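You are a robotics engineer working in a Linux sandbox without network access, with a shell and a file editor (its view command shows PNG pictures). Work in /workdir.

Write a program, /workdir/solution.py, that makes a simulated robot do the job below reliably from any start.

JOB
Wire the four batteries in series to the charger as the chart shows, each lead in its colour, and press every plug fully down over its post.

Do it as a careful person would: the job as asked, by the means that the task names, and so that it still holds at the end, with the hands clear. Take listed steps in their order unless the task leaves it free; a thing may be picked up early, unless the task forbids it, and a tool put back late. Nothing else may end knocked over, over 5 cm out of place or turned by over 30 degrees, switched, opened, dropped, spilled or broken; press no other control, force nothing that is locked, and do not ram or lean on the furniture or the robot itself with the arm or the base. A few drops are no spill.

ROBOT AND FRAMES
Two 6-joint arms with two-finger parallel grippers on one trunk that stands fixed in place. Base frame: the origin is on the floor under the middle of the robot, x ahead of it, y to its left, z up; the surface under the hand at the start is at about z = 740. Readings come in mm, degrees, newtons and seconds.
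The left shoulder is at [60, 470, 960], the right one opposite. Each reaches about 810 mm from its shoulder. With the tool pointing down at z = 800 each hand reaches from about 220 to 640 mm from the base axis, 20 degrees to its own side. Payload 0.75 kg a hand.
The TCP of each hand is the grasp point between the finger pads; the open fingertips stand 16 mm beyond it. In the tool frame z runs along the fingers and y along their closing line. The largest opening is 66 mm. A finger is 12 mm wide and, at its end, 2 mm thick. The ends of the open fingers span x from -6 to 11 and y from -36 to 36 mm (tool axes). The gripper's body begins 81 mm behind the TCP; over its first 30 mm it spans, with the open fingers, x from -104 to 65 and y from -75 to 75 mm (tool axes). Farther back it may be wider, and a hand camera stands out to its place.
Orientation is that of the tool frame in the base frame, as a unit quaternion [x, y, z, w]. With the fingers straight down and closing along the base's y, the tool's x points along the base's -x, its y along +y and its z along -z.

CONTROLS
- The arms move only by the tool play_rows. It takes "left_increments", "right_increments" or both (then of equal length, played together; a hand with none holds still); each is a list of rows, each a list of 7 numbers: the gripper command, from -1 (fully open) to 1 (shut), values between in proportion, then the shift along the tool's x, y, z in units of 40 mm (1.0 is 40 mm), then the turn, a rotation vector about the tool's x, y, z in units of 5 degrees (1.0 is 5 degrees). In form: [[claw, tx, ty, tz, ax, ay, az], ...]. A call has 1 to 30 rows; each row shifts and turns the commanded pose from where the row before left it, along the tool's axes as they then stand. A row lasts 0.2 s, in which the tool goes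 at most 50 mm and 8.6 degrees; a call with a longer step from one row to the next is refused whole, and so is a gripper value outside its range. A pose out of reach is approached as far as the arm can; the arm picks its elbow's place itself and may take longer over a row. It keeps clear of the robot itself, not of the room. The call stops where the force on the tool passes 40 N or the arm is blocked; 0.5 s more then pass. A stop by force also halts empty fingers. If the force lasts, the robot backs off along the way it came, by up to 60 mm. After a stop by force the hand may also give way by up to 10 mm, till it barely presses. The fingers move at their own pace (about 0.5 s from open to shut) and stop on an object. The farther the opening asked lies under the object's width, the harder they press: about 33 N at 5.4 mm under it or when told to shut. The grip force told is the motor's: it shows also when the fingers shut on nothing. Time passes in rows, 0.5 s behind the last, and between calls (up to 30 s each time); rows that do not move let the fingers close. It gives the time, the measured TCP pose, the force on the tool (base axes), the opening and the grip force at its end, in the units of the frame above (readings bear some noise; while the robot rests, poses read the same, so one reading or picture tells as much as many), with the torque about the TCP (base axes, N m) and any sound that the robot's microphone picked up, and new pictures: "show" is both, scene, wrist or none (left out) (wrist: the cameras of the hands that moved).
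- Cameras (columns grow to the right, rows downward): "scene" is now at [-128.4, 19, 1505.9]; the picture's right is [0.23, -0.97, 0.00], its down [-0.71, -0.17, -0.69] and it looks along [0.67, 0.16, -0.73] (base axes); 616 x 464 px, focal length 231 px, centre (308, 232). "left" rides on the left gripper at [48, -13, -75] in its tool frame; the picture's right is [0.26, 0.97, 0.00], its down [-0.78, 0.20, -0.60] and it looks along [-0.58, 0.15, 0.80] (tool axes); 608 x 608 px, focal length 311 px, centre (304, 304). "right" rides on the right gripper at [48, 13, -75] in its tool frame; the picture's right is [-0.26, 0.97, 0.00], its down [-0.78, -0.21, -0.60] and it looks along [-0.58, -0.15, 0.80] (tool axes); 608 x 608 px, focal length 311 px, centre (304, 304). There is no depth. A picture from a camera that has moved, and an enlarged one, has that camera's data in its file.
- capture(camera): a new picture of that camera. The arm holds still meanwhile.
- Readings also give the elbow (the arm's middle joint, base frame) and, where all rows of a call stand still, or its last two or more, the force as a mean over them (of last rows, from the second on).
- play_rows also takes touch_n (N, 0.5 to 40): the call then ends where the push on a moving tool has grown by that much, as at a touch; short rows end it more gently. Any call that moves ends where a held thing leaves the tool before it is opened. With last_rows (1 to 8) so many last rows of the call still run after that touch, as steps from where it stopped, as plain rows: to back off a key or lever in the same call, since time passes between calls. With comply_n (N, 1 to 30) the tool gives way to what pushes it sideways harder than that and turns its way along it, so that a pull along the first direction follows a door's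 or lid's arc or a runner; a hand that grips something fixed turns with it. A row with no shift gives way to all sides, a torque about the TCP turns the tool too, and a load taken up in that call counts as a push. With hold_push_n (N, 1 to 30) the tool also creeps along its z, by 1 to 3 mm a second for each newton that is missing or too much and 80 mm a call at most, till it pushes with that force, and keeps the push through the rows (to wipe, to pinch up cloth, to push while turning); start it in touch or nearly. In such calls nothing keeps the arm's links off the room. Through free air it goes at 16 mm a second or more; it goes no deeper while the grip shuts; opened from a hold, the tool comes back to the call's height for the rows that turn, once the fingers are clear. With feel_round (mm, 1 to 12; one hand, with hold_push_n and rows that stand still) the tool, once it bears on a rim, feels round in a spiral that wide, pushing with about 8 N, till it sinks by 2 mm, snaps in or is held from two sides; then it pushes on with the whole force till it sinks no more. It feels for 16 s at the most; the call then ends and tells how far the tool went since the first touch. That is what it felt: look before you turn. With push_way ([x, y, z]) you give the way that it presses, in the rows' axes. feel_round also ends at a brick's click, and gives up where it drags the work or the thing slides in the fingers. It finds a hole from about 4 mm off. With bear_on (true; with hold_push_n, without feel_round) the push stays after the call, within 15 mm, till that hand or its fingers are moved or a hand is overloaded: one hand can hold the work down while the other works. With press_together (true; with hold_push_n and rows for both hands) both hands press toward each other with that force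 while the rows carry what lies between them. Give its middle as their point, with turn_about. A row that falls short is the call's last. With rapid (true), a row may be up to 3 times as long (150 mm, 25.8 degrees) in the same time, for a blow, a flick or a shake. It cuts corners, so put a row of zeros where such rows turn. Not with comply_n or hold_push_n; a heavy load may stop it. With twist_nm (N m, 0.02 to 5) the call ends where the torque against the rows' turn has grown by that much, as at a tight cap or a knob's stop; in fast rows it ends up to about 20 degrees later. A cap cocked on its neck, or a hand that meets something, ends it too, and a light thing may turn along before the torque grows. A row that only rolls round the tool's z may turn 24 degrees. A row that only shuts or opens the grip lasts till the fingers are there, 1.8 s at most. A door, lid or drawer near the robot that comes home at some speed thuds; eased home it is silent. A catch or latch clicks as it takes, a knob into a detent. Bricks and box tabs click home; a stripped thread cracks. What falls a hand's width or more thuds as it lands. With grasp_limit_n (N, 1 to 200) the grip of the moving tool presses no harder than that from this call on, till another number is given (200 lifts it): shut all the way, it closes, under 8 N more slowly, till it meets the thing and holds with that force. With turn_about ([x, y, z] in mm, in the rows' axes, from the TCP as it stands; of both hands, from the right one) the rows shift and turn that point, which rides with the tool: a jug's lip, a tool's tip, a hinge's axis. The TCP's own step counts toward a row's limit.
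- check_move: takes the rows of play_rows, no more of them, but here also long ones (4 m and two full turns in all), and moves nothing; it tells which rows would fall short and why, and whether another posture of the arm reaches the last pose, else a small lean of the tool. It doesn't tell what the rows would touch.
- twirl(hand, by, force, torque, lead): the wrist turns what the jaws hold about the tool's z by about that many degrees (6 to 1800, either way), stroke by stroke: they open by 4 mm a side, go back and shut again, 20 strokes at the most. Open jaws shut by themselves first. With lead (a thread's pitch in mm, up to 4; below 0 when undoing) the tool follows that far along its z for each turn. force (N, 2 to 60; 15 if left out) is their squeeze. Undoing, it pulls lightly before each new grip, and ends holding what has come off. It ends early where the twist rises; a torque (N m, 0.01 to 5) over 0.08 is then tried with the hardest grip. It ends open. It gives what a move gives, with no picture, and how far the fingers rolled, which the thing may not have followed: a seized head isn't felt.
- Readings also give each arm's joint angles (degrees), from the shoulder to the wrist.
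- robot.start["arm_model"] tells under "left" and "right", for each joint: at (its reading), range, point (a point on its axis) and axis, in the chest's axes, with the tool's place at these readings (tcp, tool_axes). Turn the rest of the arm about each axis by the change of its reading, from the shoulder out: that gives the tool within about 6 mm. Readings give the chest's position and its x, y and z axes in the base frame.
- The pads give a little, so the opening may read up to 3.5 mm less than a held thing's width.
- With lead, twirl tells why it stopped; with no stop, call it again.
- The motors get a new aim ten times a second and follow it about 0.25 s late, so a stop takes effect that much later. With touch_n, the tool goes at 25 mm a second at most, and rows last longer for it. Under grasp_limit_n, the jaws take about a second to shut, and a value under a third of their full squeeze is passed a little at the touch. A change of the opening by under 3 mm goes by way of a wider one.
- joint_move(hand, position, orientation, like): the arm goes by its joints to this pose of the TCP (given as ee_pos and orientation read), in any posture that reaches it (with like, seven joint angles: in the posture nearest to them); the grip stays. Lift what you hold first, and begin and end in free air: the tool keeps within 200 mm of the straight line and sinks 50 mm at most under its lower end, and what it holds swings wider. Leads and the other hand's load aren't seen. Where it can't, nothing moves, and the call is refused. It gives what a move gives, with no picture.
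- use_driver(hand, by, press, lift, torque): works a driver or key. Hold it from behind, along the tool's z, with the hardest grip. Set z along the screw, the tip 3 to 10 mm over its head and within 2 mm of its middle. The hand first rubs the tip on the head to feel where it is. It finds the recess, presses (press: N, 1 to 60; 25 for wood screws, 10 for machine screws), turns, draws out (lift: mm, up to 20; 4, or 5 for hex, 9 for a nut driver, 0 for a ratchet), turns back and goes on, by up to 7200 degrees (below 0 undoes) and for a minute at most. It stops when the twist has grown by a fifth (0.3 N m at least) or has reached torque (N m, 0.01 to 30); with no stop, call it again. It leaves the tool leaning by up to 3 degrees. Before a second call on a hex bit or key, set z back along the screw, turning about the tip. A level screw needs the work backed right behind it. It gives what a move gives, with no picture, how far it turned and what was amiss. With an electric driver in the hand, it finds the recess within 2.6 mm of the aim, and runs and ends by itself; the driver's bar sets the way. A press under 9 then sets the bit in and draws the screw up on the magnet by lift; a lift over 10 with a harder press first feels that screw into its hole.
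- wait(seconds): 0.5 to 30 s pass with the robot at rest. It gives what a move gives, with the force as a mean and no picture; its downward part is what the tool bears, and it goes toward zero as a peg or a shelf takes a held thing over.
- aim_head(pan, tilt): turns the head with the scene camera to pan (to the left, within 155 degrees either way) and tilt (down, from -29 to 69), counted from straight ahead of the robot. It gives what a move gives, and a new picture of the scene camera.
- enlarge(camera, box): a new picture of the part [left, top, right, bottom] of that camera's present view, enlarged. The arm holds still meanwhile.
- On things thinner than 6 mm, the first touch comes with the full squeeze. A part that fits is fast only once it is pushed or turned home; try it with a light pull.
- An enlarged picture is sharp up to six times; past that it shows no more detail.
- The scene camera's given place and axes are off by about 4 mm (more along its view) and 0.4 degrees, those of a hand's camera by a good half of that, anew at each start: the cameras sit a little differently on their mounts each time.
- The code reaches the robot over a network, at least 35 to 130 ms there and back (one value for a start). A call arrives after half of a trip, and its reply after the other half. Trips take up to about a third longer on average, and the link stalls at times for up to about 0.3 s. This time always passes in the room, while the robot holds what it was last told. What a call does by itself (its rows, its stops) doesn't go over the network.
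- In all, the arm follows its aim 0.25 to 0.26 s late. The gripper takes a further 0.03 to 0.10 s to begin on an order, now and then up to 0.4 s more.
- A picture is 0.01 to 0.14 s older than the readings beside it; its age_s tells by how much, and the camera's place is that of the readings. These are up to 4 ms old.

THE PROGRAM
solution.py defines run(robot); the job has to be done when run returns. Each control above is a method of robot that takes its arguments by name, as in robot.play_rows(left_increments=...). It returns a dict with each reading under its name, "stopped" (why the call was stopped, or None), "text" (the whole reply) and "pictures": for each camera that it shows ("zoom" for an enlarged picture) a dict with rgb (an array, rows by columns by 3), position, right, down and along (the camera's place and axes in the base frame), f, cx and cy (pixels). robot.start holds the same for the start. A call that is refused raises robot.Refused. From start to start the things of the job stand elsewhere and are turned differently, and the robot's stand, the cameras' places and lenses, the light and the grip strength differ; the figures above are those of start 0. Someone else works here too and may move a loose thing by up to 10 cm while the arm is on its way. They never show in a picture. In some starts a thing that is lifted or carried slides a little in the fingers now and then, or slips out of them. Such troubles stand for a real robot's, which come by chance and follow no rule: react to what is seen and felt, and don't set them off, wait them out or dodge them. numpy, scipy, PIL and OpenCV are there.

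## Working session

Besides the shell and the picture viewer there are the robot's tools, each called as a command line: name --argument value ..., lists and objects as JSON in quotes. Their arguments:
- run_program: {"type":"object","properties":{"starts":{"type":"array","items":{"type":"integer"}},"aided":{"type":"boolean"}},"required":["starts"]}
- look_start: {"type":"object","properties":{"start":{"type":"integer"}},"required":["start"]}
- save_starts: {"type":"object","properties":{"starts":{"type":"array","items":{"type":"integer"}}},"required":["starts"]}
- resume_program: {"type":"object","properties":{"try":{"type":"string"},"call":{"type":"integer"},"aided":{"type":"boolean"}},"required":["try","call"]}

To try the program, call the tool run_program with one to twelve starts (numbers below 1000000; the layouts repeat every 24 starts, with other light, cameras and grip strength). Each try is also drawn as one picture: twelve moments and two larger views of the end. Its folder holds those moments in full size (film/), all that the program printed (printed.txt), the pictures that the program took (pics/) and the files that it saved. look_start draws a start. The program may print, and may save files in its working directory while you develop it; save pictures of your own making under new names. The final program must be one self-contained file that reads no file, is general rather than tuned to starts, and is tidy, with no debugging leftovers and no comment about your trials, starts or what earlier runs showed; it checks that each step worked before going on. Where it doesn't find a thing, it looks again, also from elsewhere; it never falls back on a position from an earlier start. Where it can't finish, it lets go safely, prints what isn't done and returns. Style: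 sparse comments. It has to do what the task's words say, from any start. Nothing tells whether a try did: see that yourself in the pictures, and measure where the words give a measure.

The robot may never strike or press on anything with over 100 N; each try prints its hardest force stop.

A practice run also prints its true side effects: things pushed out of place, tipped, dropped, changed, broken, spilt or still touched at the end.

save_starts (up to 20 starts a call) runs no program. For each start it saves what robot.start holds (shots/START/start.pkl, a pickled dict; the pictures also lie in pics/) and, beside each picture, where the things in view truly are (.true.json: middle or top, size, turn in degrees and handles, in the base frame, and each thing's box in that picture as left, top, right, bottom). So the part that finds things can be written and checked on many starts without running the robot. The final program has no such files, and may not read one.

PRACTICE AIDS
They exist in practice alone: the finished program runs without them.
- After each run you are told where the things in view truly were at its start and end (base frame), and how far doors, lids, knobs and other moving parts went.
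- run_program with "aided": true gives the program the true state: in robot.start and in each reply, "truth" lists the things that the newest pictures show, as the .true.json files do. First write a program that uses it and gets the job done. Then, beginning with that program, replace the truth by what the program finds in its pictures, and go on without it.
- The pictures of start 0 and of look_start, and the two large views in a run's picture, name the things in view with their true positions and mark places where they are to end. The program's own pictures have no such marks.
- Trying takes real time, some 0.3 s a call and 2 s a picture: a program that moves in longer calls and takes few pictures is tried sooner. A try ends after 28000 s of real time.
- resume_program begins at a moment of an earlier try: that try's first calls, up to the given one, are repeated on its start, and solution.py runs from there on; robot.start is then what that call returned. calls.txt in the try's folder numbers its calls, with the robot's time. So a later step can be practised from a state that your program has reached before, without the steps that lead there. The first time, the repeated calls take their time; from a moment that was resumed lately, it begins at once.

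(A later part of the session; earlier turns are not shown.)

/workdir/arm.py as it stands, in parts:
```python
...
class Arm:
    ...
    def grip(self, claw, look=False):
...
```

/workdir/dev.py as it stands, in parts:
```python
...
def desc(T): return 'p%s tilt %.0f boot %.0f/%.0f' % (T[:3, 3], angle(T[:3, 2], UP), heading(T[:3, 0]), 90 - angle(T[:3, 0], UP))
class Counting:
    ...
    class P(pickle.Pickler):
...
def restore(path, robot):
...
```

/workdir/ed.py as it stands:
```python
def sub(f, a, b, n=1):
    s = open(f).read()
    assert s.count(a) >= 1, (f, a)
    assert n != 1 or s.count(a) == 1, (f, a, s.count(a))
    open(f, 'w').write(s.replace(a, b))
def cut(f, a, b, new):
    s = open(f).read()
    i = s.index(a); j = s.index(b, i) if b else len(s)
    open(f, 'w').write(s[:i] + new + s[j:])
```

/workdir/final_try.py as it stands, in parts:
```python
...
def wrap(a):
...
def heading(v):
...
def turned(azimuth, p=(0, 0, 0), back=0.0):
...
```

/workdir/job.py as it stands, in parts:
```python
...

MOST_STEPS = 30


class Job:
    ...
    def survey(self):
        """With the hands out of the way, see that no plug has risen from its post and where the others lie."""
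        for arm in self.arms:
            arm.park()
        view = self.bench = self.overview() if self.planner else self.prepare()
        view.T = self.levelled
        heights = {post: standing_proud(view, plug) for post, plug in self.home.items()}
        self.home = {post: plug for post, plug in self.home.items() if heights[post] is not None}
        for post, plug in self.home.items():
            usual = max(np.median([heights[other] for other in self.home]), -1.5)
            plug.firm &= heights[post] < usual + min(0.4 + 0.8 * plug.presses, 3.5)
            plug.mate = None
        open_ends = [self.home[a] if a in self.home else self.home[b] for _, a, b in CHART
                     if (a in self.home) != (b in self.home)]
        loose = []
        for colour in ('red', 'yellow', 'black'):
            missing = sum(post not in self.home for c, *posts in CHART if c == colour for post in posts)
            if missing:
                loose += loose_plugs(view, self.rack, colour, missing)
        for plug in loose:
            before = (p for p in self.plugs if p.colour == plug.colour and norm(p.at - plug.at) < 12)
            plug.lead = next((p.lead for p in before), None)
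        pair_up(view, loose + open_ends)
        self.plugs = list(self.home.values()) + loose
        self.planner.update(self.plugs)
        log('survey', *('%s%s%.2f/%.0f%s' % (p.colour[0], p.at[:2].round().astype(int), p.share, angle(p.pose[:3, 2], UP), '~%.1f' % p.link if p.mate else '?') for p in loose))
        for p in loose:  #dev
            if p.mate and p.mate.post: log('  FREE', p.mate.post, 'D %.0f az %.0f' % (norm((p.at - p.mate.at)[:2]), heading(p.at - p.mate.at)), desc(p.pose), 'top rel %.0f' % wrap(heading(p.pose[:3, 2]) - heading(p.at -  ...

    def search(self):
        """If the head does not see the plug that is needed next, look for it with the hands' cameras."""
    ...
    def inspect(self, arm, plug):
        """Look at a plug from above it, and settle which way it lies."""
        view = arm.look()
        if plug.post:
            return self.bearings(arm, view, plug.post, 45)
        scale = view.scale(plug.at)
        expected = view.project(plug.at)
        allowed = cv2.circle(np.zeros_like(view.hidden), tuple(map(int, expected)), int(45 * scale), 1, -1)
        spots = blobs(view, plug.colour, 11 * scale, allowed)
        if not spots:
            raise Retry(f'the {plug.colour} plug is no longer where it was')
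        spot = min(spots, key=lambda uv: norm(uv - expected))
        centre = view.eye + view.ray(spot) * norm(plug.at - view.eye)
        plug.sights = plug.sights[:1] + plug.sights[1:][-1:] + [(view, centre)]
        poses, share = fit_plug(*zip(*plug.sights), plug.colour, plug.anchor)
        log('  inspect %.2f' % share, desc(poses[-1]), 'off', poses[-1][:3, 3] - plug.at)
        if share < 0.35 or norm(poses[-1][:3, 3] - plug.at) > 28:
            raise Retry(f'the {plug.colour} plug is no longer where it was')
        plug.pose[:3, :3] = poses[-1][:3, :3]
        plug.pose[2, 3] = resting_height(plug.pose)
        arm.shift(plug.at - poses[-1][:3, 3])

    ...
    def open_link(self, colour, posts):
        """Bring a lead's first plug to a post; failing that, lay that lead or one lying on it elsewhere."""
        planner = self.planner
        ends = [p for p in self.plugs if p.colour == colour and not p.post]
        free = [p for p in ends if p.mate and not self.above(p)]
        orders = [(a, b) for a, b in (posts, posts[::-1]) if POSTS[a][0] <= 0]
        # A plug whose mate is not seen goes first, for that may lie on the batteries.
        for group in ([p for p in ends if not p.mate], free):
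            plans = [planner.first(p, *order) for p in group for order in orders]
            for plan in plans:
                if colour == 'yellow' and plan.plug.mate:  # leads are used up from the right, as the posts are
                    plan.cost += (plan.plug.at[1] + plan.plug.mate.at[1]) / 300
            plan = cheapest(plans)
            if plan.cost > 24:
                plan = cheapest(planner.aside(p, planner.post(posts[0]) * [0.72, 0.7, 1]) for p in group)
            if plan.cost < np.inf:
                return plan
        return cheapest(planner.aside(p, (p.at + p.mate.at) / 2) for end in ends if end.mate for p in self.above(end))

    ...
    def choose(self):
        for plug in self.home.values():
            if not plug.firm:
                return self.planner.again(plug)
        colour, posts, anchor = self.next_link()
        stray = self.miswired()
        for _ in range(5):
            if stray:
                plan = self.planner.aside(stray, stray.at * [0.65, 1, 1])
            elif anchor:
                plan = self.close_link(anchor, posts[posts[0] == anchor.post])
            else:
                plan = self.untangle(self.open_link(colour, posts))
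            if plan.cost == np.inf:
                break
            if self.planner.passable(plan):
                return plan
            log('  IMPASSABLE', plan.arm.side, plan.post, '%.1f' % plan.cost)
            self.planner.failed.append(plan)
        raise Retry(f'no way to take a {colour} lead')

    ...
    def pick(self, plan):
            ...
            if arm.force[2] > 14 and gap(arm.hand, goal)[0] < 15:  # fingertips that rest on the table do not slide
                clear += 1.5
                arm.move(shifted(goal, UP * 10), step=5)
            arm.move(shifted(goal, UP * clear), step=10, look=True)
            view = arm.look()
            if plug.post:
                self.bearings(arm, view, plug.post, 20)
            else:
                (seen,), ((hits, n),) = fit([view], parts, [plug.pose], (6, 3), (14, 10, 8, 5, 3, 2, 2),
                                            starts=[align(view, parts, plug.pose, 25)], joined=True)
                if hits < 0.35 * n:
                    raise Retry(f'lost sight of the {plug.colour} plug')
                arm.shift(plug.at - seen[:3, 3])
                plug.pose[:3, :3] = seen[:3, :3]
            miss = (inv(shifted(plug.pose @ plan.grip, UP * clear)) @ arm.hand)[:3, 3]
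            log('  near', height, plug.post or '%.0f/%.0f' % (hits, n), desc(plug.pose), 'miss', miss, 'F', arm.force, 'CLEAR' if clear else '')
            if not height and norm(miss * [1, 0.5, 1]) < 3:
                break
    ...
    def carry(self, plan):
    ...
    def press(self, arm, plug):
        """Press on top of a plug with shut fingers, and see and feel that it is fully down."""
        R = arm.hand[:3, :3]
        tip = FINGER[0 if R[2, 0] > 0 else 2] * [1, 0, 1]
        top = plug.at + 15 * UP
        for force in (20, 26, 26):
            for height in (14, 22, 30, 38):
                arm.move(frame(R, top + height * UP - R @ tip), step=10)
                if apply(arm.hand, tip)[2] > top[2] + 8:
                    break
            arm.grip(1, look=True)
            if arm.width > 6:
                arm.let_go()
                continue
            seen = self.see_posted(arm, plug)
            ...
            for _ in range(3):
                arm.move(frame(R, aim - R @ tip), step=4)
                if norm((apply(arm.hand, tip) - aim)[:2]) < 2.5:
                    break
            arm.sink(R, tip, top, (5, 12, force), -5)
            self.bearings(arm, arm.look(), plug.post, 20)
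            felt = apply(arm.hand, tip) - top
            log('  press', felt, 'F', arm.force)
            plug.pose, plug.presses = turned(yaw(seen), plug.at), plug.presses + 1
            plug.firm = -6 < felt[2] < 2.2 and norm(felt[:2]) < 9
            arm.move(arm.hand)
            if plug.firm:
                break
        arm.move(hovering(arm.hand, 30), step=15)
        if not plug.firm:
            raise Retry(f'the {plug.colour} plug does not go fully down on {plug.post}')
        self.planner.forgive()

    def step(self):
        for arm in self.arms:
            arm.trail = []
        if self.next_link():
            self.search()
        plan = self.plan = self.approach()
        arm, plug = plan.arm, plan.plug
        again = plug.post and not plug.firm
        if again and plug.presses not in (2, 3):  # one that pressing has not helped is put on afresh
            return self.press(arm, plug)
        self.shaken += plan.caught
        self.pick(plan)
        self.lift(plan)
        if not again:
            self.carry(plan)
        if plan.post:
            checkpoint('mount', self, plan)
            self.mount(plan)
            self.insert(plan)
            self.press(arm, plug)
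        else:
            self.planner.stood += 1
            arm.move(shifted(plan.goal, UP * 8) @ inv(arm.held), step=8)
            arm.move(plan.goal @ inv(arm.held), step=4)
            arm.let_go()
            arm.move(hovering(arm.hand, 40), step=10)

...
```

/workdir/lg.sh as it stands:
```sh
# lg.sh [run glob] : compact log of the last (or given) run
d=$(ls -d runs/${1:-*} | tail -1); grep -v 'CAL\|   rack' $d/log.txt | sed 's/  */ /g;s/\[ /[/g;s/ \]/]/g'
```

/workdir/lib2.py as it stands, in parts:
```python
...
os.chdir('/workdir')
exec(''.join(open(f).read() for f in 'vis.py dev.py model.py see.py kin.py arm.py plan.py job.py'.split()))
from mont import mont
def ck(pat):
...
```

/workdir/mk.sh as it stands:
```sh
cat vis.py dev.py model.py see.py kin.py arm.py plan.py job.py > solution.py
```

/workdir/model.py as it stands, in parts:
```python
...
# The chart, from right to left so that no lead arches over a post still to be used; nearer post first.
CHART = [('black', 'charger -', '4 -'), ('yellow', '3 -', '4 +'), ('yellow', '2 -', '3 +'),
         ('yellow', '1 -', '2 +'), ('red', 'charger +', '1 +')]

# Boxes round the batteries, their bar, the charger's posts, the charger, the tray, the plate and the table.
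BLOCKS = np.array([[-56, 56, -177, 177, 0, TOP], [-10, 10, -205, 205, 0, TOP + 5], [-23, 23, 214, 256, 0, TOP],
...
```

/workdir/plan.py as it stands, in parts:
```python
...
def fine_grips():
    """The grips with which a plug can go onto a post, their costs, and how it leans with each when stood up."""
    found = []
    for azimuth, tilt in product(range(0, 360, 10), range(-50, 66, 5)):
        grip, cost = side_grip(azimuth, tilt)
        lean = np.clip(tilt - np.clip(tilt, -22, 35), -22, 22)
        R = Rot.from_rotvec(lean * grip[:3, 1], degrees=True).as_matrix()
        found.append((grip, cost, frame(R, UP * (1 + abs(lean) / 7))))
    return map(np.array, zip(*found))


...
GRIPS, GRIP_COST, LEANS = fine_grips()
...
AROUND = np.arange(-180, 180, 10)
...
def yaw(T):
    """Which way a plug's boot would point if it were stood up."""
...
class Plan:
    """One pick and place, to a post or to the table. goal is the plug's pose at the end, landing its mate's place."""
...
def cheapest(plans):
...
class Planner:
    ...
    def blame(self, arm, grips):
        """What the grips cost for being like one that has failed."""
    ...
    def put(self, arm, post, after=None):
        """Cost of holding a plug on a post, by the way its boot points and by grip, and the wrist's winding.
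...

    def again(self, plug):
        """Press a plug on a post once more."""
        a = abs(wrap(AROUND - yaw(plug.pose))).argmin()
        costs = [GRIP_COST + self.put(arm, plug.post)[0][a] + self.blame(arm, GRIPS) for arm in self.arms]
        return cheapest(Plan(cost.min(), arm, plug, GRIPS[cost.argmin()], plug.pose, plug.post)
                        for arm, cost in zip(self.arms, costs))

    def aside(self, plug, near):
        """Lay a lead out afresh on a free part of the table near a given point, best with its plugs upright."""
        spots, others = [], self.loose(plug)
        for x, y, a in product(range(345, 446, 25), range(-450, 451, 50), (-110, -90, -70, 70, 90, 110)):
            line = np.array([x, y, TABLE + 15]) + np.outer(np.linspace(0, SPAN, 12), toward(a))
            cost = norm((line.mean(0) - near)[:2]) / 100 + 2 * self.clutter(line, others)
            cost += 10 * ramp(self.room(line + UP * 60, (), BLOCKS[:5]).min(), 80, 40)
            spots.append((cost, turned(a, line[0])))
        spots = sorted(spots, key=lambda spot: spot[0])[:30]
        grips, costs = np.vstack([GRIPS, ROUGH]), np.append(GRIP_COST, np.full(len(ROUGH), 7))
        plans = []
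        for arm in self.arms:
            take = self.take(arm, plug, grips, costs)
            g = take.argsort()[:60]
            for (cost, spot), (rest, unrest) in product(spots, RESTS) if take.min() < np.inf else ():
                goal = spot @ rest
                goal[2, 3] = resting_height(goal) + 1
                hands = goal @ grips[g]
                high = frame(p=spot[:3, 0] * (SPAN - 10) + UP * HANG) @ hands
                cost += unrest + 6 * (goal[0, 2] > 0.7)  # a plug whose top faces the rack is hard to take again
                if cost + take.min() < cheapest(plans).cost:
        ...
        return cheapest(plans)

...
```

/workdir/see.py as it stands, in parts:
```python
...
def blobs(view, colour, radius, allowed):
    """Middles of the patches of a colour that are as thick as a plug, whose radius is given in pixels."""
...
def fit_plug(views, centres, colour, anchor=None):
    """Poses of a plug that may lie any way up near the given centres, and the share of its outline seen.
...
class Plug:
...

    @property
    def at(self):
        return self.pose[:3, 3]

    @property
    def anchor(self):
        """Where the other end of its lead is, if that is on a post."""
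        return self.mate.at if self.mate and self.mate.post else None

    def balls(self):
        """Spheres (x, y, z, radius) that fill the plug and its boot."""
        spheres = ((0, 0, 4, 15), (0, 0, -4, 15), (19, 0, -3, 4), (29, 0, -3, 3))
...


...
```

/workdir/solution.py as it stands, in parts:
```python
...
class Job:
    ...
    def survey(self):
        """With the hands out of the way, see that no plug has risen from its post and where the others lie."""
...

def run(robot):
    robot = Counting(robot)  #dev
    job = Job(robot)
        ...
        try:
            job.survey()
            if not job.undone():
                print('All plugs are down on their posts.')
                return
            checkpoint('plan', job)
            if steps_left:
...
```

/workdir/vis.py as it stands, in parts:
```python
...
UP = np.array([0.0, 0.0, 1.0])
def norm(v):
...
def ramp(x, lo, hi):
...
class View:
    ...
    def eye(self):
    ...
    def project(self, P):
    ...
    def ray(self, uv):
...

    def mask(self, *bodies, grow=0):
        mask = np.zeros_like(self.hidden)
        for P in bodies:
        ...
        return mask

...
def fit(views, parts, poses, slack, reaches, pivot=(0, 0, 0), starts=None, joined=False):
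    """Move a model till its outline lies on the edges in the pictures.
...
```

View /workdir/viz/a.png

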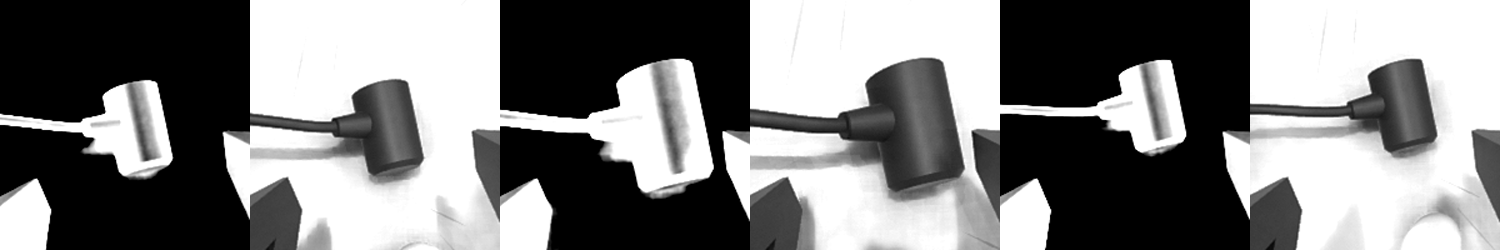

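```bash
cd /workdir && python3 - <<'E'
from ed import *
sub('vis.py','''    def mask(self, *bodies, grow=0):
''','''    def dull(self, scale):
        """Count the highlights on black things as black, given the pixels to a millimetre."""
        disc = cv2.getStructuringElement(cv2.MORPH_ELLIPSE, (2 * int(4 * scale) + 1,) * 2)
        closed = cv2.morphologyEx(self.map['black'] * (self.hidden == 0), cv2.MORPH_CLOSE, disc)
        self.map['black'] = np.maximum(self.map['black'], np.minimum(closed, ramp(self.rgb.max(2), 0.72, 0.58)))

    def mask(self, *bodies, grow=0):
''')
E
cat > t45.py <<'E'
exec(open('lib2.py').read())
def log(*a): pass
import copy
seen=set()
files=sum((sorted(glob.glob('runs/'+g)) for g in sys.argv[1:]),[])
for f in files:
    if int(f.split('ck_')[1][:4])>135: continue
    try: job=restore(f,None)[0]
    except Exception as e: continue
    for plug in job.plugs:
        if plug.colour!='black' or len(plug.sights)<2: continue
        view=plug.sights[-1][0]; key=(f[:18],tuple(view.eye.round(1)))
        if key in seen: continue
        seen.add(key); out=[]
        at=plug.sights[0][1]
        for mode in (0,1):
            scale=view.scale(at)
            if mode:
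                view.dull(scale); h=plug.sights[0][0]; h.dull(h.scale(at))
            expected=view.project(at)
            allowed = cv2.circle(np.zeros_like(view.hidden), tuple(map(int, expected)), int(45 * scale), 1, -1)
            spots = blobs(view, 'black', 11 * scale, allowed)
            if not spots: out.append('none'); continue
            spot = min(spots, key=lambda uv: norm(uv - expected))
            centre = view.eye + view.ray(spot) * norm(at - view.eye)
            poses, share = fit_plug(*zip(*(plug.sights[:1]+[(view,centre)])), 'black', plug.anchor)
            out.append('%.2f %s'%(share,desc(poses[-1])))
        print(f[5:-4],' | '.join(out),flush=True)
E
(python3 t45.py '049*/ck_0[01]*_[ms]*' > a.txt &); python3 t45.py '04[38]*/ck_0[01]*_mount*' > b.txt; sleep 15; cat a.txt b.txt | sed 's/  */ /g'
```

```text
049_start2003/ck_0015_mount 0.71 p[ 451.2 -431.3 754.9] tilt 1 boot 91/1 | 0.70 p[ 451.2 -431.3 754.8] tilt 1 boot 91/1
049_start2003/ck_0049_mount 0.73 p[ 414.4 -265.4 751.6] tilt 90 boot 12/-12 | 0.73 p[ 414.4 -265.4 751.6] tilt 90 boot 12/-12
049_start2007/ck_0018_step 0.73 p[ 423.2 -409.9 752. ] tilt 1 boot 72/-0 | 0.72 p[ 423.2 -409.9 752. ] tilt 1 boot 72/-0
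049_start2007/ck_0029_mount 0.70 p[ 524. -394. 748.2] tilt 90 boot 94/4 | 0.69 p[ 524. -394. 748.2] tilt 90 boot 94/4
049_start2007/ck_0067_mount 0.75 p[ 478.6 -367.7 749.2] tilt 90 boot 95/5 | 0.75 p[ 478.6 -367.6 749.2] tilt 90 boot 95/5
049_start2007/ck_0100_mount 0.77 p[ 531.3 -406.6 748.7] tilt 90 boot 48/73 | 0.77 p[ 531.3 -406.6 748.8] tilt 90 boot 48/73
049_start2012/ck_0015_mount 0.72 p[ 541.5 -456. 755.9] tilt 0 boot 118/0 | 0.72 p[ 541.5 -455.9 755.9] tilt 0 boot 118/0
049_start2012/ck_0048_mount 0.67 p[ 451.9 -301.4 751.2] tilt 90 boot 30/0 | 0.66 p[ 451.9 -301.4 751.2] tilt 90 boot 30/0
049_start2018/ck_0014_mount 0.79 p[ 378.5 -241.9 754.1] tilt 1 boot -56/1 | 0.79 p[ 378.5 -241.9 754.1] tilt 1 boot -56/1
049_start2018/ck_0044_mount 0.71 p[ 437.8 -282.2 750.6] tilt 90 boot 12/18 | 0.70 p[ 437.8 -282.2 750.6] tilt 90 boot 12/17
049_start2022/ck_0013_mount 0.74 p[ 453.6 -418. 749.8] tilt 1 boot 97/-1 | 0.74 p[ 453.6 -418. 749.8] tilt 1 boot 97/-1
049_start2022/ck_0049_step 0.77 p[ 389.4 -224.7 753.1] tilt 90 boot 40/20 | 0.76 p[ 389.4 -224.8 753.1] tilt 90 boot 40/20
049_start2022/ck_0057_step 0.42 p[ 399.8 -145.3 747.9] tilt 90 boot -5/45 | 0.63 p[ 387.8 -143.1 750.8] tilt 90 boot -5/25
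049_start2022/ck_0065_step 0.42 p[ 400.7 -144.3 750.2] tilt 90 boot -5/45 | 0.64 p[ 387.6 -143.1 749.9] tilt 90 boot -5/15
049_start2022/ck_0073_step 0.41 p[ 400.9 -144.9 749.4] tilt 90 boot -5/44 | 0.63 p[ 387.6 -143.2 750.1] tilt 90 boot -5/15
049_start2022/ck_0083_mount 0.64 p[ 387.5 -143. 750. ] tilt 90 boot -5/15 | 0.67 p[ 387.5 -143. 750.2] tilt 90 boot -5/35
049_start2023/ck_0030_mount 0.77 p[321.2 -44.3 754.1] tilt 1 boot -79/0 | 0.77 p[321.2 -44.3 754.1] tilt 1 boot -79/0
049_start2023/ck_0060_mount 0.78 p[ 486.2 -304.6 749.4] tilt 90 boot 27/85 | 0.78 p[ 486.2 -304.6 749.5] tilt 90 boot 27/85
043_start24/ck_0040_mount 0.76 p[ 355.6 -542.1 750.5] tilt 90 boot 96/67 | 0.77 p[ 355.6 -542.1 750.5] tilt 90 boot 96/67
043_start24/ck_0040_mount 0.58 p[ 329.4 -415. 750.6] tilt 90 boot -81/61 | 0.57 p[ 329.5 -414.9 751.2] tilt 90 boot -82/52
043_start24/ck_0069_mount 0.63 p[ 464.1 -264.8 752.6] tilt 90 boot 24/-4 | 0.61 p[ 464.1 -264.9 752.8] tilt 90 boot 24/-4
043_start27/ck_0034_mount 0.74 p[ 410. -166.4 752.5] tilt 0 boot -96/0 | 0.74 p[ 410. -166.4 752.5] tilt 0 boot -96/0
043_start27/ck_0070_mount 0.69 p[ 457.2 -296.7 749.6] tilt 90 boot 11/69 | 0.69 p[ 457.2 -296.7 749.6] tilt 90 boot 11/69
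043_start293/ck_0038_mount 0.73 p[ 347.6 -453.3 755.5] tilt 4 boot 66/4 | 0.73 p[ 347.6 -453.3 755.5] tilt 4 boot 66/4
043_start293/ck_0071_mount 0.72 p[ 441.1 -295.5 750.8] tilt 90 boot 31/-1 | 0.73 p[ 441.1 -295.5 750.8] tilt 90 boot 31/-1
043_start41/ck_0035_mount 0.74 p[ 451.6 -452.1 756.3] tilt 1 boot 94/-0 | 0.74 p[ 451.6 -452.1 756.2] tilt 1 boot 94/0
043_start41/ck_0071_mount 0.65 p[ 478.5 -299. 749.7] tilt 90 boot 43/-3 | 0.65 p[ 478.6 -299. 749.8] tilt 90 boot 43/-3
043_start67/ck_0035_mount 0.74 p[ 428.3 -223. 752.1] tilt 1 boot -85/1 | 0.74 p[ 428.3 -223. 752. ] tilt 1 boot -85/1
043_start67/ck_0071_mount 0.70 p[ 416.6 -306.4 754.2] tilt 90 boot 85/-5 | 0.71 p[ 416.6 -306.4 754.1] tilt 90 boot 85/-5
048_start25/ck_0016_mount 0.74 p[ 384.9 -397.8 755. ] tilt 0 boot 79/0 | 0.73 p[ 384.8 -398.1 754.7] tilt 1 boot 84/1
048_start25/ck_0047_mount 0.69 p[ 418.9 -280.2 750.9] tilt 90 boot 9/-9 | 0.69 p[ 418.9 -280.2 750.9] tilt 90 boot 9/-9
048_start40/ck_0015_mount 0.72 p[ 458.2 -410.1 752.4] tilt 1 boot 89/1 | 0.72 p[ 458.2 -410.1 752.4] tilt 1 boot 89/1
048_start40/ck_0047_mount 0.63 p[ 487.5 -292.6 751.3] tilt 90 boot 29/1 | 0.63 p[ 487.5 -292.6 751.4] tilt 90 boot 29/1
048_start42/ck_0015_mount 0.74 p[ 421.3 -421.5 752.8] tilt 1 boot 96/0 | 0.74 p[ 421.3 -421.5 752.8] tilt 1 boot 96/0
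048_start42/ck_0047_mount 0.65 p[ 471.7 -301.7 750.8] tilt 90 boot 34/-4 | 0.65 p[ 471.7 -301.7 750.9] tilt 90 boot 34/-4
048_start48/ck_0015_mount 0.72 p[ 411.7 -314.7 754.3] tilt 0 boot 114/0 | 0.72 p[ 411.7 -314.7 754.3] tilt 0 boot 114/-0
048_start48/ck_0047_mount 0.67 p[ 445.3 -300.6 750.6] tilt 90 boot 14/-4 | 0.67 p[ 445.3 -300.6 750.6] tilt 90 boot 14/-4
048_start71/ck_0035_mount 0.75 p[ 354.5 -316.3 752.4] tilt 1 boot 77/0 | 0.75 p[ 354.5 -316.3 752.4] tilt 1 boot 77/0
048_start71/ck_0105_mount 0.51 p[ 500.8 -306.7 751. ] tilt 90 boot 0/30 | 0.53 p[ 500.7 -306.7 750.9] tilt 90 boot -0/30
```

```bash
cd /workdir && python3 - <<'E'
from ed import *
sub('see.py','''    found = []
    for spot in blobs(view, colour, 11 * view.scale(np.median(P[allowed > view.hidden], 0)), allowed):
''','''    scale = view.scale(np.median(P[allowed > view.hidden], 0))
    view.dull(scale)
    found = []
    for spot in blobs(view, colour, 11 * scale, allowed):
''')
sub('job.py','''        scale = view.scale(plug.at)
''','''        scale = view.scale(plug.at)
        view.dull(scale)
''')
sub('job.py','''            else:
                (seen,), ((hits, n),) = fit([view], parts, [plug.pose], (6, 3)''','''            else:
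                view.dull(view.scale(plug.at))
                (seen,), ((hits, n),) = fit([view], parts, [plug.pose], (6, 3)''')
sub('model.py','''CHART = [('black', 'charger -', '4 -'),''','''CHART = [('black', '4 -', 'charger -'),''')
sub('model.py','''('red', 'charger +', '1 +')]
''','''('red', 'charger +', '1 +')]
OTHER_END = {post: other for _, *posts in CHART for post, other in (posts, posts[::-1])}
''')
sub('job.py','''            for plan in plans:
''','''            for plan in plans:
                plan.cost += 3 * (plan.post != posts[0])
''')
sub('see.py','''    def balls(self):
''','''    @property
    def stubborn(self):
        """Whether pressing it again has not helped, as when a cable lies under its foot."""
        return not self.firm and self.presses > 0 and self.presses % 2 == 0

    def balls(self):
''')
sub('job.py','''        for post, plug in self.home.items():
            usual = max(np.median([heights[other] for other in self.home]), -1.5)
            plug.firm &= heights[post] < usual + min(0.4 + 0.8 * plug.presses, 3.5)
''','''        usual = np.median([heights[post] for post in self.home] + [FLUSH] * 2)
        for post, plug in self.home.items():
            plug.firm &= heights[post] < usual + 0.85 * np.clip(plug.presses - 2, 1, 4)
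''')
sub('job.py','''MOST_STEPS = 30
''','''MOST_STEPS = 32
FLUSH = -1.2  # the height that the head's camera gives for a plug that is home
''')
sub('job.py','''                return self.planner.again(plug)
''','''                return self.planner.again(plug, plug.stubborn and OTHER_END[plug.post] in self.home)
''')
cut('plan.py','    def again(self, plug):','    def aside(','''    def again(self, plug, turning):
        """Press a plug on a post once more, or put it on afresh, turning its boot toward the lead's other end."""
        now = abs(wrap(AROUND - yaw(plug.pose))).argmin()
        astray = abs(wrap(AROUND - heading(self.post(OTHER_END[plug.post]) - plug.at)))[:, None]
        plans = []
        for arm in self.arms:
            cost, winding = self.put(arm, plug.post)
            cost = GRIP_COST + self.blame(arm, GRIPS) + cost[now] + cost + astray / 10
            cost[abs(winding - winding[now]) > (55 if turning else 5)] = np.inf
            a, g = np.unravel_index(cost.argmin(), cost.shape)
            plans.append(Plan(cost[a, g], arm, plug, GRIPS[g], plug.pose @ turned(AROUND[a] - AROUND[now]), plug.post))
        return cheapest(plans)

''')
sub('job.py','''        top = plug.at + 15 * UP
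''','''        top = plug.at + 15 * UP
        plug.presses += 1
''')
sub('job.py','''            plug.pose, plug.presses = turned(yaw(seen), plug.at), plug.presses + 1
''','''            plug.pose = turned(yaw(seen), plug.at)
''')
sub('job.py','''        if again and plug.presses not in (2, 3):  # one that pressing has not helped is put on afresh
''','''        if again and not plug.stubborn:
''')
sub('job.py','''        if not again:
            self.carry(plan)
''','''        if not again:
            plug.presses = 0
            self.carry(plan)
''')
E
cat > t46.py <<'E'
import glob,re,sys,numpy as np,collections
for run in sorted(sum((glob.glob('runs/'+g) for g in sys.argv[1:]),[])):
    S=collections.defaultdict(dict)
    for l in open(run+'/log.txt'):
        m=re.search(r'(\d+) +proud (\S+ \S) (\S+)',l)
        if m: S[int(m[1])][m[2]]=float(m[3])
    out=[]
    for n,h in S.items():
        u=np.median([*h.values(),-1.2,-1.2])
        out+=['%d:%s %.1f'%(n,p,v-u) for p,v in h.items() if v-u>0.7]
    print(run[5:],'; '.join(out))
E
python3 t46.py '036*' '038*' '043*' '048*' '049*'; cat > t47.py <<'E'
exec(open('lib2.py').read())
def log(*a): pass
for pat in sys.argv[1:]:
  job=ck(pat)[0]; job.planner.tables={}
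  for post,plug in job.home.items():
    for turning in (0,1):
        p=job.planner.again(plug,turning)
        print(post,'%.0f'%yaw(plug.pose),turning,p.arm.side,'boot %.0f'%yaw(p.goal),'cost %.1f'%p.cost, 'az %.0f tilt %.0f' % (heading(-p.grip[:3, 0]), np.degrees(np.arcsin(-p.grip[2, 0]))),end=' | ')
    print()
E
python3 t47.py '049_start2022/ck_0121_plan*' '049_start2022/ck_0386*'
```

```text
036_start56 267:1 - 1.1; 297:1 - 0.9; 331:1 - 1.0; 363:1 - 1.2
036_start58 
036_start86 
036_start89 
038_start100 
038_start101 
038_start102 
038_start103 55:4 - 0.8; 68:4 - 0.8
038_start105 
038_start107 
038_start108 
038_start109 
038_start111 
038_start113 
038_start117 
038_start118 
043_start24 
043_start27 94:charger - 2.3; 108:charger - 2.5; 140:charger - 2.4; 178:charger - 0.9; 211:charger - 1.0; 229:charger - 1.0; 261:charger - 0.9; 300:charger - 1.0; 315:charger - 1.0; 347:charger - 1.0; 378:charger - 0.9; 409:charger - 0.9; 460:charger - 0.9
043_start293 
043_start41 
043_start67 
048_start25 
048_start40 71:charger - 2.0; 107:charger - 2.0
048_start42 
048_start48 
048_start71 
049_start2003 
049_start2007 
049_start2012 
049_start2018 
049_start2022 107:4 - 2.2; 121:4 - 1.1; 155:4 - 1.1; 186:4 - 1.1; 215:4 - 1.2; 247:4 - 1.1; 277:4 - 1.1; 316:4 - 1.1; 349:4 - 1.1; 391:4 - 1.1
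049_start2023 
charger - 129 0 right boot 129 cost 1.6 az -10 tilt 30 | charger - 129 1 right boot 109 cost 0.5 az -10 tilt 30 | 
4 - -129 0 right boot -129 cost 6.5 az 180 tilt 30 | 4 - -129 1 right boot -79 cost 1.5 az 180 tilt 30 | 
charger - 129 0 right boot 129 cost 1.6 az -10 tilt 30 | charger - 129 1 right boot 109 cost 0.5 az -10 tilt 30 | 
4 - -129 0 right boot -129 cost 6.5 az 180 tilt 30 | 4 - -129 1 right boot -79 cost 1.5 az 180 tilt 30 | 
3 - -99 0 right boot -99 cost 5.2 az 180 tilt 30 | 3 - -99 1 right boot -49 cost 0.8 az 150 tilt 30 | 
4 + -150 0 right boot -150 cost 7.8 az 180 tilt 30 | 4 + -150 1 right boot 160 cost 3.4 az -150 tilt 30 | 
2 - -93 0 left boot -93 cost 4.2 az -0 tilt 35 | 2 - -93 1 left boot -53 cost 0.2 az -0 tilt 35 | 
3 + -174 0 right boot -174 cost 6.0 az -170 tilt 35 | 3 + -174 1 right boot 146 cost 3.2 az -150 tilt 40 | 
1 - -163 0 left boot -163 cost 11.2 az 180 tilt 30 | 1 - -163 1 left boot -113 cost 6.6 az 160 tilt 30 | 
2 + 165 0 left boot 165 cost 4.3 az 170 tilt 40 | 2 + 165 1 left boot 125 cost 1.0 az 170 tilt 40 | 
charger + -180 0 left boot -180 cost 11.8 az 160 tilt 25 | charger + -180 1 left boot -130 cost 9.5 az 80 tilt 30 | 
1 + 160 0 left boot 160 cost 4.5 az 180 tilt 30 | 1 + 160 1 left boot 120 cost 0.5 az 180 tilt 30 | 
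```

```bash
cd /workdir && sh mk.sh && python3 - <<'E'
from ed import *
sub('solution.py','''            job.survey()
''','''            job.survey()
            for i, (_, a, b) in enumerate(CHART):
                if a in job.home and b in job.home and i not in FORCED and job.home[a].firm and job.home[b].firm:
                    FORCED.add(i); p = job.home[a if i in (0, 2) else b]; p.firm, p.presses = False, 2; log('FORCED', p.post)
''')
sub('solution.py','def run(robot):\n','FORCED = set()\ndef run(robot):\n    FORCED.clear()\n')
E
```

```text
(no output)
```

run_program --starts '[2013,2022]'

```text
start 2013: the program ran to its end; ended at 1125 s after 573 calls; force stops 0; side effects: none; picture: runs/050_start2013/film.png
truly, at the start (base frame, mm): red lead middle [386.0, 251.0, 746.0]; red plug middle [360.0, 353.0, 755.0], turned -79.0 degrees; red plug middle [402.0, 146.0, 755.0], turned 101.0 degrees; yellow lead middle [338.0, 137.0, 746.0]; yellow plug middle [367.0, 239.0, 755.0], turned -103.0 degrees; yellow plug middle [318.0, 33.0, 755.0], turned 77.0 degrees; yellow lead middle [426.0, -30.0, 746.0]; yellow plug middle [393.0, 70.0, 755.0], turned -74.0 degrees; yellow plug middle [451.0, -133.0, 755.0], turned 106.0 degrees; yellow lead middle [344.0, -190.0, 746.0]; yellow plug middle [325.0, -86.0, 755.0], turned -76.0 degrees; yellow plug middle [374.0, -291.0, 755.0], turned 103.0 degrees; black lead middle [356.0, -237.0, 746.0]; black plug middle [389.0, -136.0, 755.0], turned -110.0 degrees; black plug middle [316.0, -334.0, 755.0], turned 70.0 degrees
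truly, at the end (base frame, mm): red lead middle [530.0, 187.0, 840.0]; red plug middle [595.0, 137.0, 850.0], turned 115.0 degrees; red plug middle [550.0, 225.0, 850.0], turned 180.0 degrees; yellow lead middle [562.0, -19.0, 844.0]; yellow plug middle [593.0, -55.0, 850.0], turned 153.0 degrees; yellow plug middle [516.0, 34.0, 850.0], turned -52.0 degrees; yellow lead middle [539.0, -106.0, 841.0]; yellow plug middle [511.0, -61.0, 850.0], turned -111.0 degrees; yellow plug middle [593.0, -151.0, 850.0], turned 162.0 degrees; yellow lead middle [515.0, 89.0, 842.0]; yellow plug middle [508.0, 132.0, 850.0], turned -173.0 degrees; yellow plug middle [594.0, 42.0, 850.0], turned 123.0 degrees; black lead middle [527.0, -208.0, 823.0]; black plug middle [551.0, -243.0, 850.0], turned 160.0 degrees; black plug middle [514.0, -157.0, 850.0], turned -74.0 degrees
Starting the step anew: the rack is not in sight
All plugs are down on their posts.

start 2022: the program ran to its end; ended at 954 s after 520 calls; force stops 0; side effects: none; picture: runs/050_start2022/film.png
truly, at the start (base frame, mm): red lead middle [369.0, 193.0, 746.0]; red plug middle [347.0, 296.0, 755.0], turned -81.0 degrees; red plug middle [381.0, 88.0, 755.0], turned 99.0 degrees; yellow lead middle [369.0, 134.0, 746.0]; yellow plug middle [396.0, 236.0, 755.0], turned -103.0 degrees; yellow plug middle [352.0, 30.0, 755.0], turned 78.0 degrees; yellow lead middle [422.0, 17.0, 746.0]; yellow plug middle [433.0, 122.0, 755.0], turned -98.0 degrees; yellow plug middle [403.0, -87.0, 755.0], turned 82.0 degrees; yellow lead middle [331.0, -193.0, 746.0]; yellow plug middle [343.0, -88.0, 755.0], turned -94.0 degrees; yellow plug middle [329.0, -298.0, 755.0], turned 86.0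 degrees; black lead middle [444.0, -307.0, 746.0]; black plug middle [420.0, -204.0, 755.0], turned -79.0 degrees; black plug middle [459.0, -411.0, 755.0], turned 101.0 degrees
truly, at the end (base frame, mm): red lead middle [526.0, 190.0, 850.0]; red plug middle [550.0, 225.0, 850.0], turned 179.0 degrees; red plug middle [594.0, 136.0, 850.0], turned 128.0 degrees; yellow lead middle [512.0, 81.0, 840.0]; yellow plug middle [594.0, 41.0, 850.0], turned 135.0 degrees; yellow plug middle [509.0, 132.0, 850.0], turned -166.0 degrees; yellow lead middle [565.0, -26.0, 848.0]; yellow plug middle [516.0, 34.0, 850.0], turned -55.0 degrees; yellow plug middle [593.0, -59.0, 850.0], turned -159.0 degrees; yellow lead middle [545.0, -104.0, 843.0]; yellow plug middle [593.0, -150.0, 850.0], turned 151.0 degrees; yellow plug middle [512.0, -62.0, 850.0], turned -102.0 degrees; black lead middle [533.0, -207.0, 822.0]; black plug middle [551.0, -243.0, 850.0], turned 150.0 degrees; black plug middle [515.0, -157.0, 850.0], turned -69.0 degrees
All plugs are down on their posts.
```

```bash
cd /workdir; for r in 050_start2013 050_start2022; do echo == $r; sh lg.sh $r | grep 'PLAN\|RETRY\|FORCED\|  *press\|TURNED\|CLEAR\|CAUGHT\|IMPASS' | sed 's/p\[[^]]*\] tilt [0-9]* //' | cut -c1-130; done; grep -B14 RETRY runs/050_start2013/log.txt | sed 's/  */ /g' | cut -c1-200; python3 t43.py '050*'
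```

```text
== 050_start2013
 6 PLAN right yellow boot 101/-1 -> [420. -200. 756.] boot -90 lay -90 cost 1.4 grip az 180 tilt 30 [43. 45. 97. -31. 58. 143.]
 24 PLAN right black boot 66/-0 -> 4 - boot -110 lay -155 cost 5.7 grip az -170 tilt 30 [40. 41. 107. -21. 59. 158.]
 51 press [-1.8 0.5 -0.7] F [-4.5 -2.1 19.3]
 57 PLAN right black boot -18/-12 -> charger - boot 160 cost 3.8 grip az -80 tilt 50 [17. 39. 122. 99. 33. 32.]
 87 press [0.2 -2.7 0.1] F [-5.4 -0.3 26.8]
 93 FORCED 4 -
 93 PLAN right black boot -112/0 -> 4 - boot -72 cost 0.5 grip az 180 tilt 30 [28. 43. 77. 31. 40. -61.]
 116 press [1.3 -2. -0.4] F [11.3 6.5 18.1]
 123 PLAN right yellow boot -72/0 -> 3 - boot -110 lay -155 cost 9.9 grip az 170 tilt 35 [51. 67. 51. 39. 41. -74.]
 155 press [0.8 -1.3 -0.7] F [-1. -0.6 22.7]
 161 PLAN right yellow boot -16/16 -> 4 + boot -160 cost 6.1 grip az -110 tilt 50 [31. 44. 110. 98. 28. 47.]
 195 press [-0.3 -2.6 0.2] F [-2.3 -0.7 26.8]
 202 FORCED 4 +
 202 PLAN right yellow boot -160/0 -> 4 + boot 150 cost 2.8 grip az -150 tilt 20 [28. 60. 42. 10. 59. -27.]
 205 RETRY the rack is not in sight
 211 PLAN right yellow boot -160/0 -> 4 + boot 150 cost 3.2 grip az 180 tilt 35 [33. 50. 65. -14. 31. 22.]
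 237 press [-1.6 2.3 -0.6] F [1.1 0.8 18.3]
 243 PLAN left yellow boot 75/-0 -> 2 - boot -100 lay -145 cost 10.5 grip az 20 tilt 20 [-64. 70. 42. 9. 84. -161.]
 276 press [-2.8 2. -0.] F [10.5 -8.4 21.5]
 282 PLAN right yellow boot -12/42 -> 3 + boot 140 cost 5.5 grip az -130 tilt 50 [37. 49. 98. 91. 23. 55.]
 305 press [-0. 0.4 -0.1] F [-8.3 -10.7 26.9]
 311 FORCED 2 -
 311 PLAN left yellow boot -84/0 -> 2 - boot -54 cost 0.2 grip az -0 tilt 30 [-38. 58. 48. -25. 52. 57.]
 334 press [-1.5 1.4 0.] F [-6.1 5.4 22.8]
 340 PLAN right yellow boot 85/-5 -> 1 - boot 130 lay 85 cost 18.5 grip az -90 tilt 55 [6. 62. 65. 4. 88. 10.]
 364 press [-1.6 -1.1 -0.1] F [-6.7 -9.7 28.5]
 370 PLAN left yellow boot 139/0 -> 1 - boot -170 lay -125 cost 5.3 grip az 160 tilt 35 [-32. 41. 82. -34. 28. 56.]
 396 press [-1.6 0.4 0.2] F [-3.5 1.9 29.1]
 402 PLAN left yellow boot 120/20 -> 2 + boot 170 cost 4.4 grip az 110 tilt 50 [-68. 70. 52. 44. 68. 62.]
 413 held [10.9 -0. 15.4] [-46.7 -0.2 -33.2] 0.64 TURNED 16
 435 press [-1.9 2.2 0.4] F [8.3 -4.6 18.7]
 441 FORCED 2 +
 441 PLAN left yellow boot 179/0 -> 2 + boot 129 cost 0.7 grip az 170 tilt 40 [-46. 65. 39. 32. 43. -51.]
 470 press [-0.5 3. -0.] F [15.3 -10.6 16.]
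 476 PLAN left red boot 100/0 -> charger + boot -180 lay -135 cost 6.7 grip az 160 tilt 25 [-36. 47. 91. -37. 34. 94.]
 500 press [0.1 0.4 0.2] F [-3.2 1.7 23.5]
 506 PLAN left red boot 80/20 -> 1 + boot 160 cost 4.9 grip az 110 tilt 50 [-56. 47. 102. 92. 24. 50.]
 536 press [-1.8 3. 0.7] F [-16.3 4.3 29.3]
 543 FORCED 1 +
 543 PLAN left red boot 162/0 -> 1 + boot 112 cost 0.5 grip az 180 tilt 30 [-36. 54. 56. 13. 38. -25.]
 567 press [-2.7 -0.3 0.3] F [12.5 -7.6 17.]
== 050_start2022
 6 PLAN right black boot 98/-2 -> 4 - boot -80 lay -125 cost 4.7 grip az 180 tilt 30 [24. 45. 97. -43. 51. 139.]
 33 press [-1.3 -0.3 -0.2] F [4.3 2. 30.9]
 40 PLAN right black boot 21/-1 -> charger - boot 150 cost 4.1 grip az -90 tilt 50 [7. 53. 89. 43. 58. 46.]
 64 press [-2.8 0.3 0.4] F [0.4 -1. 24.9]
 70 FORCED 4 -
 70 PLAN right black boot -79/0 -> 4 - boot -69 cost 0.5 grip az 180 tilt 30 [26. 51. 61. 31. 62. -88.]
 103 press [1.3 -1.6 0.2] F [9.5 4.9 19.]
 110 PLAN right yellow boot 84/-1 -> 3 - boot -100 lay -145 cost 5.2 grip az 180 tilt 25 [44. 40. 105. -23. 55. 157.]
 139 press [0.1 -2.7 0.5] F [11.4 9.4 16.7]
 145 PLAN right yellow boot -14/24 -> 4 + boot -160 cost 5.2 grip az -110 tilt 50 [31. 43. 114. 108. 24. 30.]
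 168 press [-0.4 -2. 0.5] F [-1.5 -0.6 20.8]
 175 FORCED 4 +
 175 PLAN right yellow boot -160/0 -> 4 + boot 150 cost 2.9 grip az -160 tilt 30 [30. 52. 60. 6. 37. -14.]
 204 press [0.3 -0.1 0.2] F [-2.7 -3.9 26.]
 210 PLAN left yellow boot -95/-1 -> 2 - boot -100 lay -145 cost 9.1 grip az 20 tilt 35 [-35. 48. 94. -65. 24. 106.]
 236 press [-2.5 0.2 1.1] F [-1.1 1.2 31.9]
 242 PLAN right yellow boot -9/18 -> 3 + boot -170 cost 5.6 grip az -110 tilt 50 [40. 49. 97. 82. 25. 64.]
 269 press [-0.1 -3.8 1.] F [-9.6 -5.1 21.4]
 275 FORCED 2 -
 275 PLAN left yellow boot -103/0 -> 2 - boot -53 cost 0.3 grip az 10 tilt 35 [-34. 62. 43. -34. 61. 78.]
 306 press [-0.8 -1.1 0.] F [3. -1.6 21.7]
 312 PLAN left yellow boot 76/0 -> 1 - boot -170 lay -125 cost 7.4 grip az 170 tilt 40 [-43. 57. 76. -55. 48. 117.]
 337 press [-0.3 -0.8 0.2] F [-0.3 1.3 25.6]
 343 PLAN left yellow boot 86/-4 -> 2 + boot -170 cost 5.1 grip az 90 tilt 55 [-64. 58. 74. 51. 39. 87.]
 351 held [10. -0. 16.9] [-47. 0.1 -32.8] 0.62 TURNED 15
 354 held [10.4 -0.2 16.6] [-48.8 0.5 -30.1] 0.67 TURNED 26
 369 press [0.8 0.8 0.4] F [-5.9 2.4 24.4]
 375 FORCED 2 +
 375 PLAN left yellow boot -164/0 -> 2 + boot 146 cost 4.0 grip az 150 tilt 40 [-44. 67. 36. 27. 46. -37.]
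 404 press [-1.1 -0.1 0.4] F [-2.7 -0.2 25.5]
 410 PLAN left red boot -77/-0 -> charger + boot -180 lay -135 cost 6.9 grip az 160 tilt 25 [-43. 41. 104. 28. 55. -140.]
 435 press [-1.1 2.7 -0.7] F [-3.3 1.4 30.]
 441 PLAN left red boot 101/11 -> 1 + boot 170 cost 4.9 grip az 100 tilt 50 [-59. 53. 88. 63. 45. 68.]
 481 press [-0.9 2. 0.7] F [5. -1.9 29.8]
 488 FORCED 1 +
 488 PLAN left red boot 169/0 -> 1 + boot 119 cost 0.5 grip az 180 tilt 30 [-36. 58. 49. 17. 48. -27.]
 514 press [1.4 1.4 0.2] F [-1.3 0.1 28.7]
 202 proud 3 - -1.3 [-0.8 -0. -0.6] [35.1 41. ] core 1.00
 202 proud 4 + -1.5 [-0.8 0.1 -0.9] [24. 35.] core 1.00
 202 survey r[364 359]0.80/2~0.6 r[408 144]0.79/1~0.6 y[322 31]0.78/1~1.0 y[372 245]0.73/1~1.0 y[ 442 -197]0.69/90~1.0 y[ 438 -410]0.65/90~1.0
 202 FORCED 4 +
 202 PLAN right yellow p[ 603.1 -149.8 850. ] tilt 0 boot -160/0 -> 4 + boot 150 cost 2.8 grip az -150 tilt 20 [ 28. 60. 42. 10. 59. -27.]
 203 rack right [-0.4 -0.4 0.2] [-0.1 -0.2 0.1] [[261.4 845. ]]
 203 CAL right [ 27. 54. 40. 9. 67. -26.] [ 0.7 0.3 -0.2 0.1 0.2 -0.1] 0 [ 0.3 0.1 -0.1 -1.2 0.4 2.2 6.7 4.2 -0.2 -0.5 -0.4 0.5]
 204 rack right [ 0.2 0.4 -1.4] [ 0.1 0.4 -0. ] [[175.1 633. ]]
 204 CAL right [ 28. 57. 42. 9. 62. -26.] [-0.1 0. 1.3 -0.1 -0.2 -0.1] 0 [ 0.3 0.1 -0.1 -1.2 0.4 2.2 6.8 4.2 -0.1 -0.6 -0.4 0.5]
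 204 near 28 4 + p[ 603.1 -149.8 850. ] tilt 0 boot -160/0 miss [ -3.6 -2.8 -28.6] F [0.8 0. 2.4] 
 205 rack right [ 0.1 -0. 2. ] [ 6. -4.3 -0.1] [[125.5 492. ]]
 205 CAL right [ 28. 60. 42. 10. 59. -27.] [ 2. 2.9 -0.9 -6.1 4.1 0.1] 141 [ 0.3 0.1 -0.1 -1.2 0.4 2.2 6.8 4.2 -0.1 -0.6 -0.4 0.5]
 205 rack right [ 0.1 -0. 2. ] [ 6. -4.3 -0.1] [[125.5 492. ]]
 205 CAL right [ 28. 60. 42. 10. 59. -27.] [ 1.9 2.9 -0.9 -6.1 4.1 0.1] 140 [ 0.3 0.1 -0.1 -1.2 0.4 2.2 6.8 4.2 -0.1 -0.6 -0.4 0.5]
 205 RETRY the rack is not in sight
                    charger -             4 -             3 -             4 +             2 -             3 +             1 -             2 +       charger +             1 +
050_2013        -0.1 f 0.1 x1     0.0 f-0.4 x2     0.0 f-0.7 x1    -0.2 f-0.6 x2     0.0 f 0.0 x2     0.1 f-0.1 x1     0.0 f 0.2 x2     0.4 f-0.0 x2     0.0 f 0.2 x1     0.0 f 0.3 x2  u -1.2
050_2022         0.0 f 0.4 x1    -0.1 f 0.2 x2     0.3 f 0.5 x1    -0.2 f 0.2 x2     0.1 f 0.0 x2     0.3 f 1.0 x1     0.0 f 0.2 x1     0.3 f 0.4 x2    -0.1 f-0.7 x1    -0.7 f 0.2 x2  u -1.3
```

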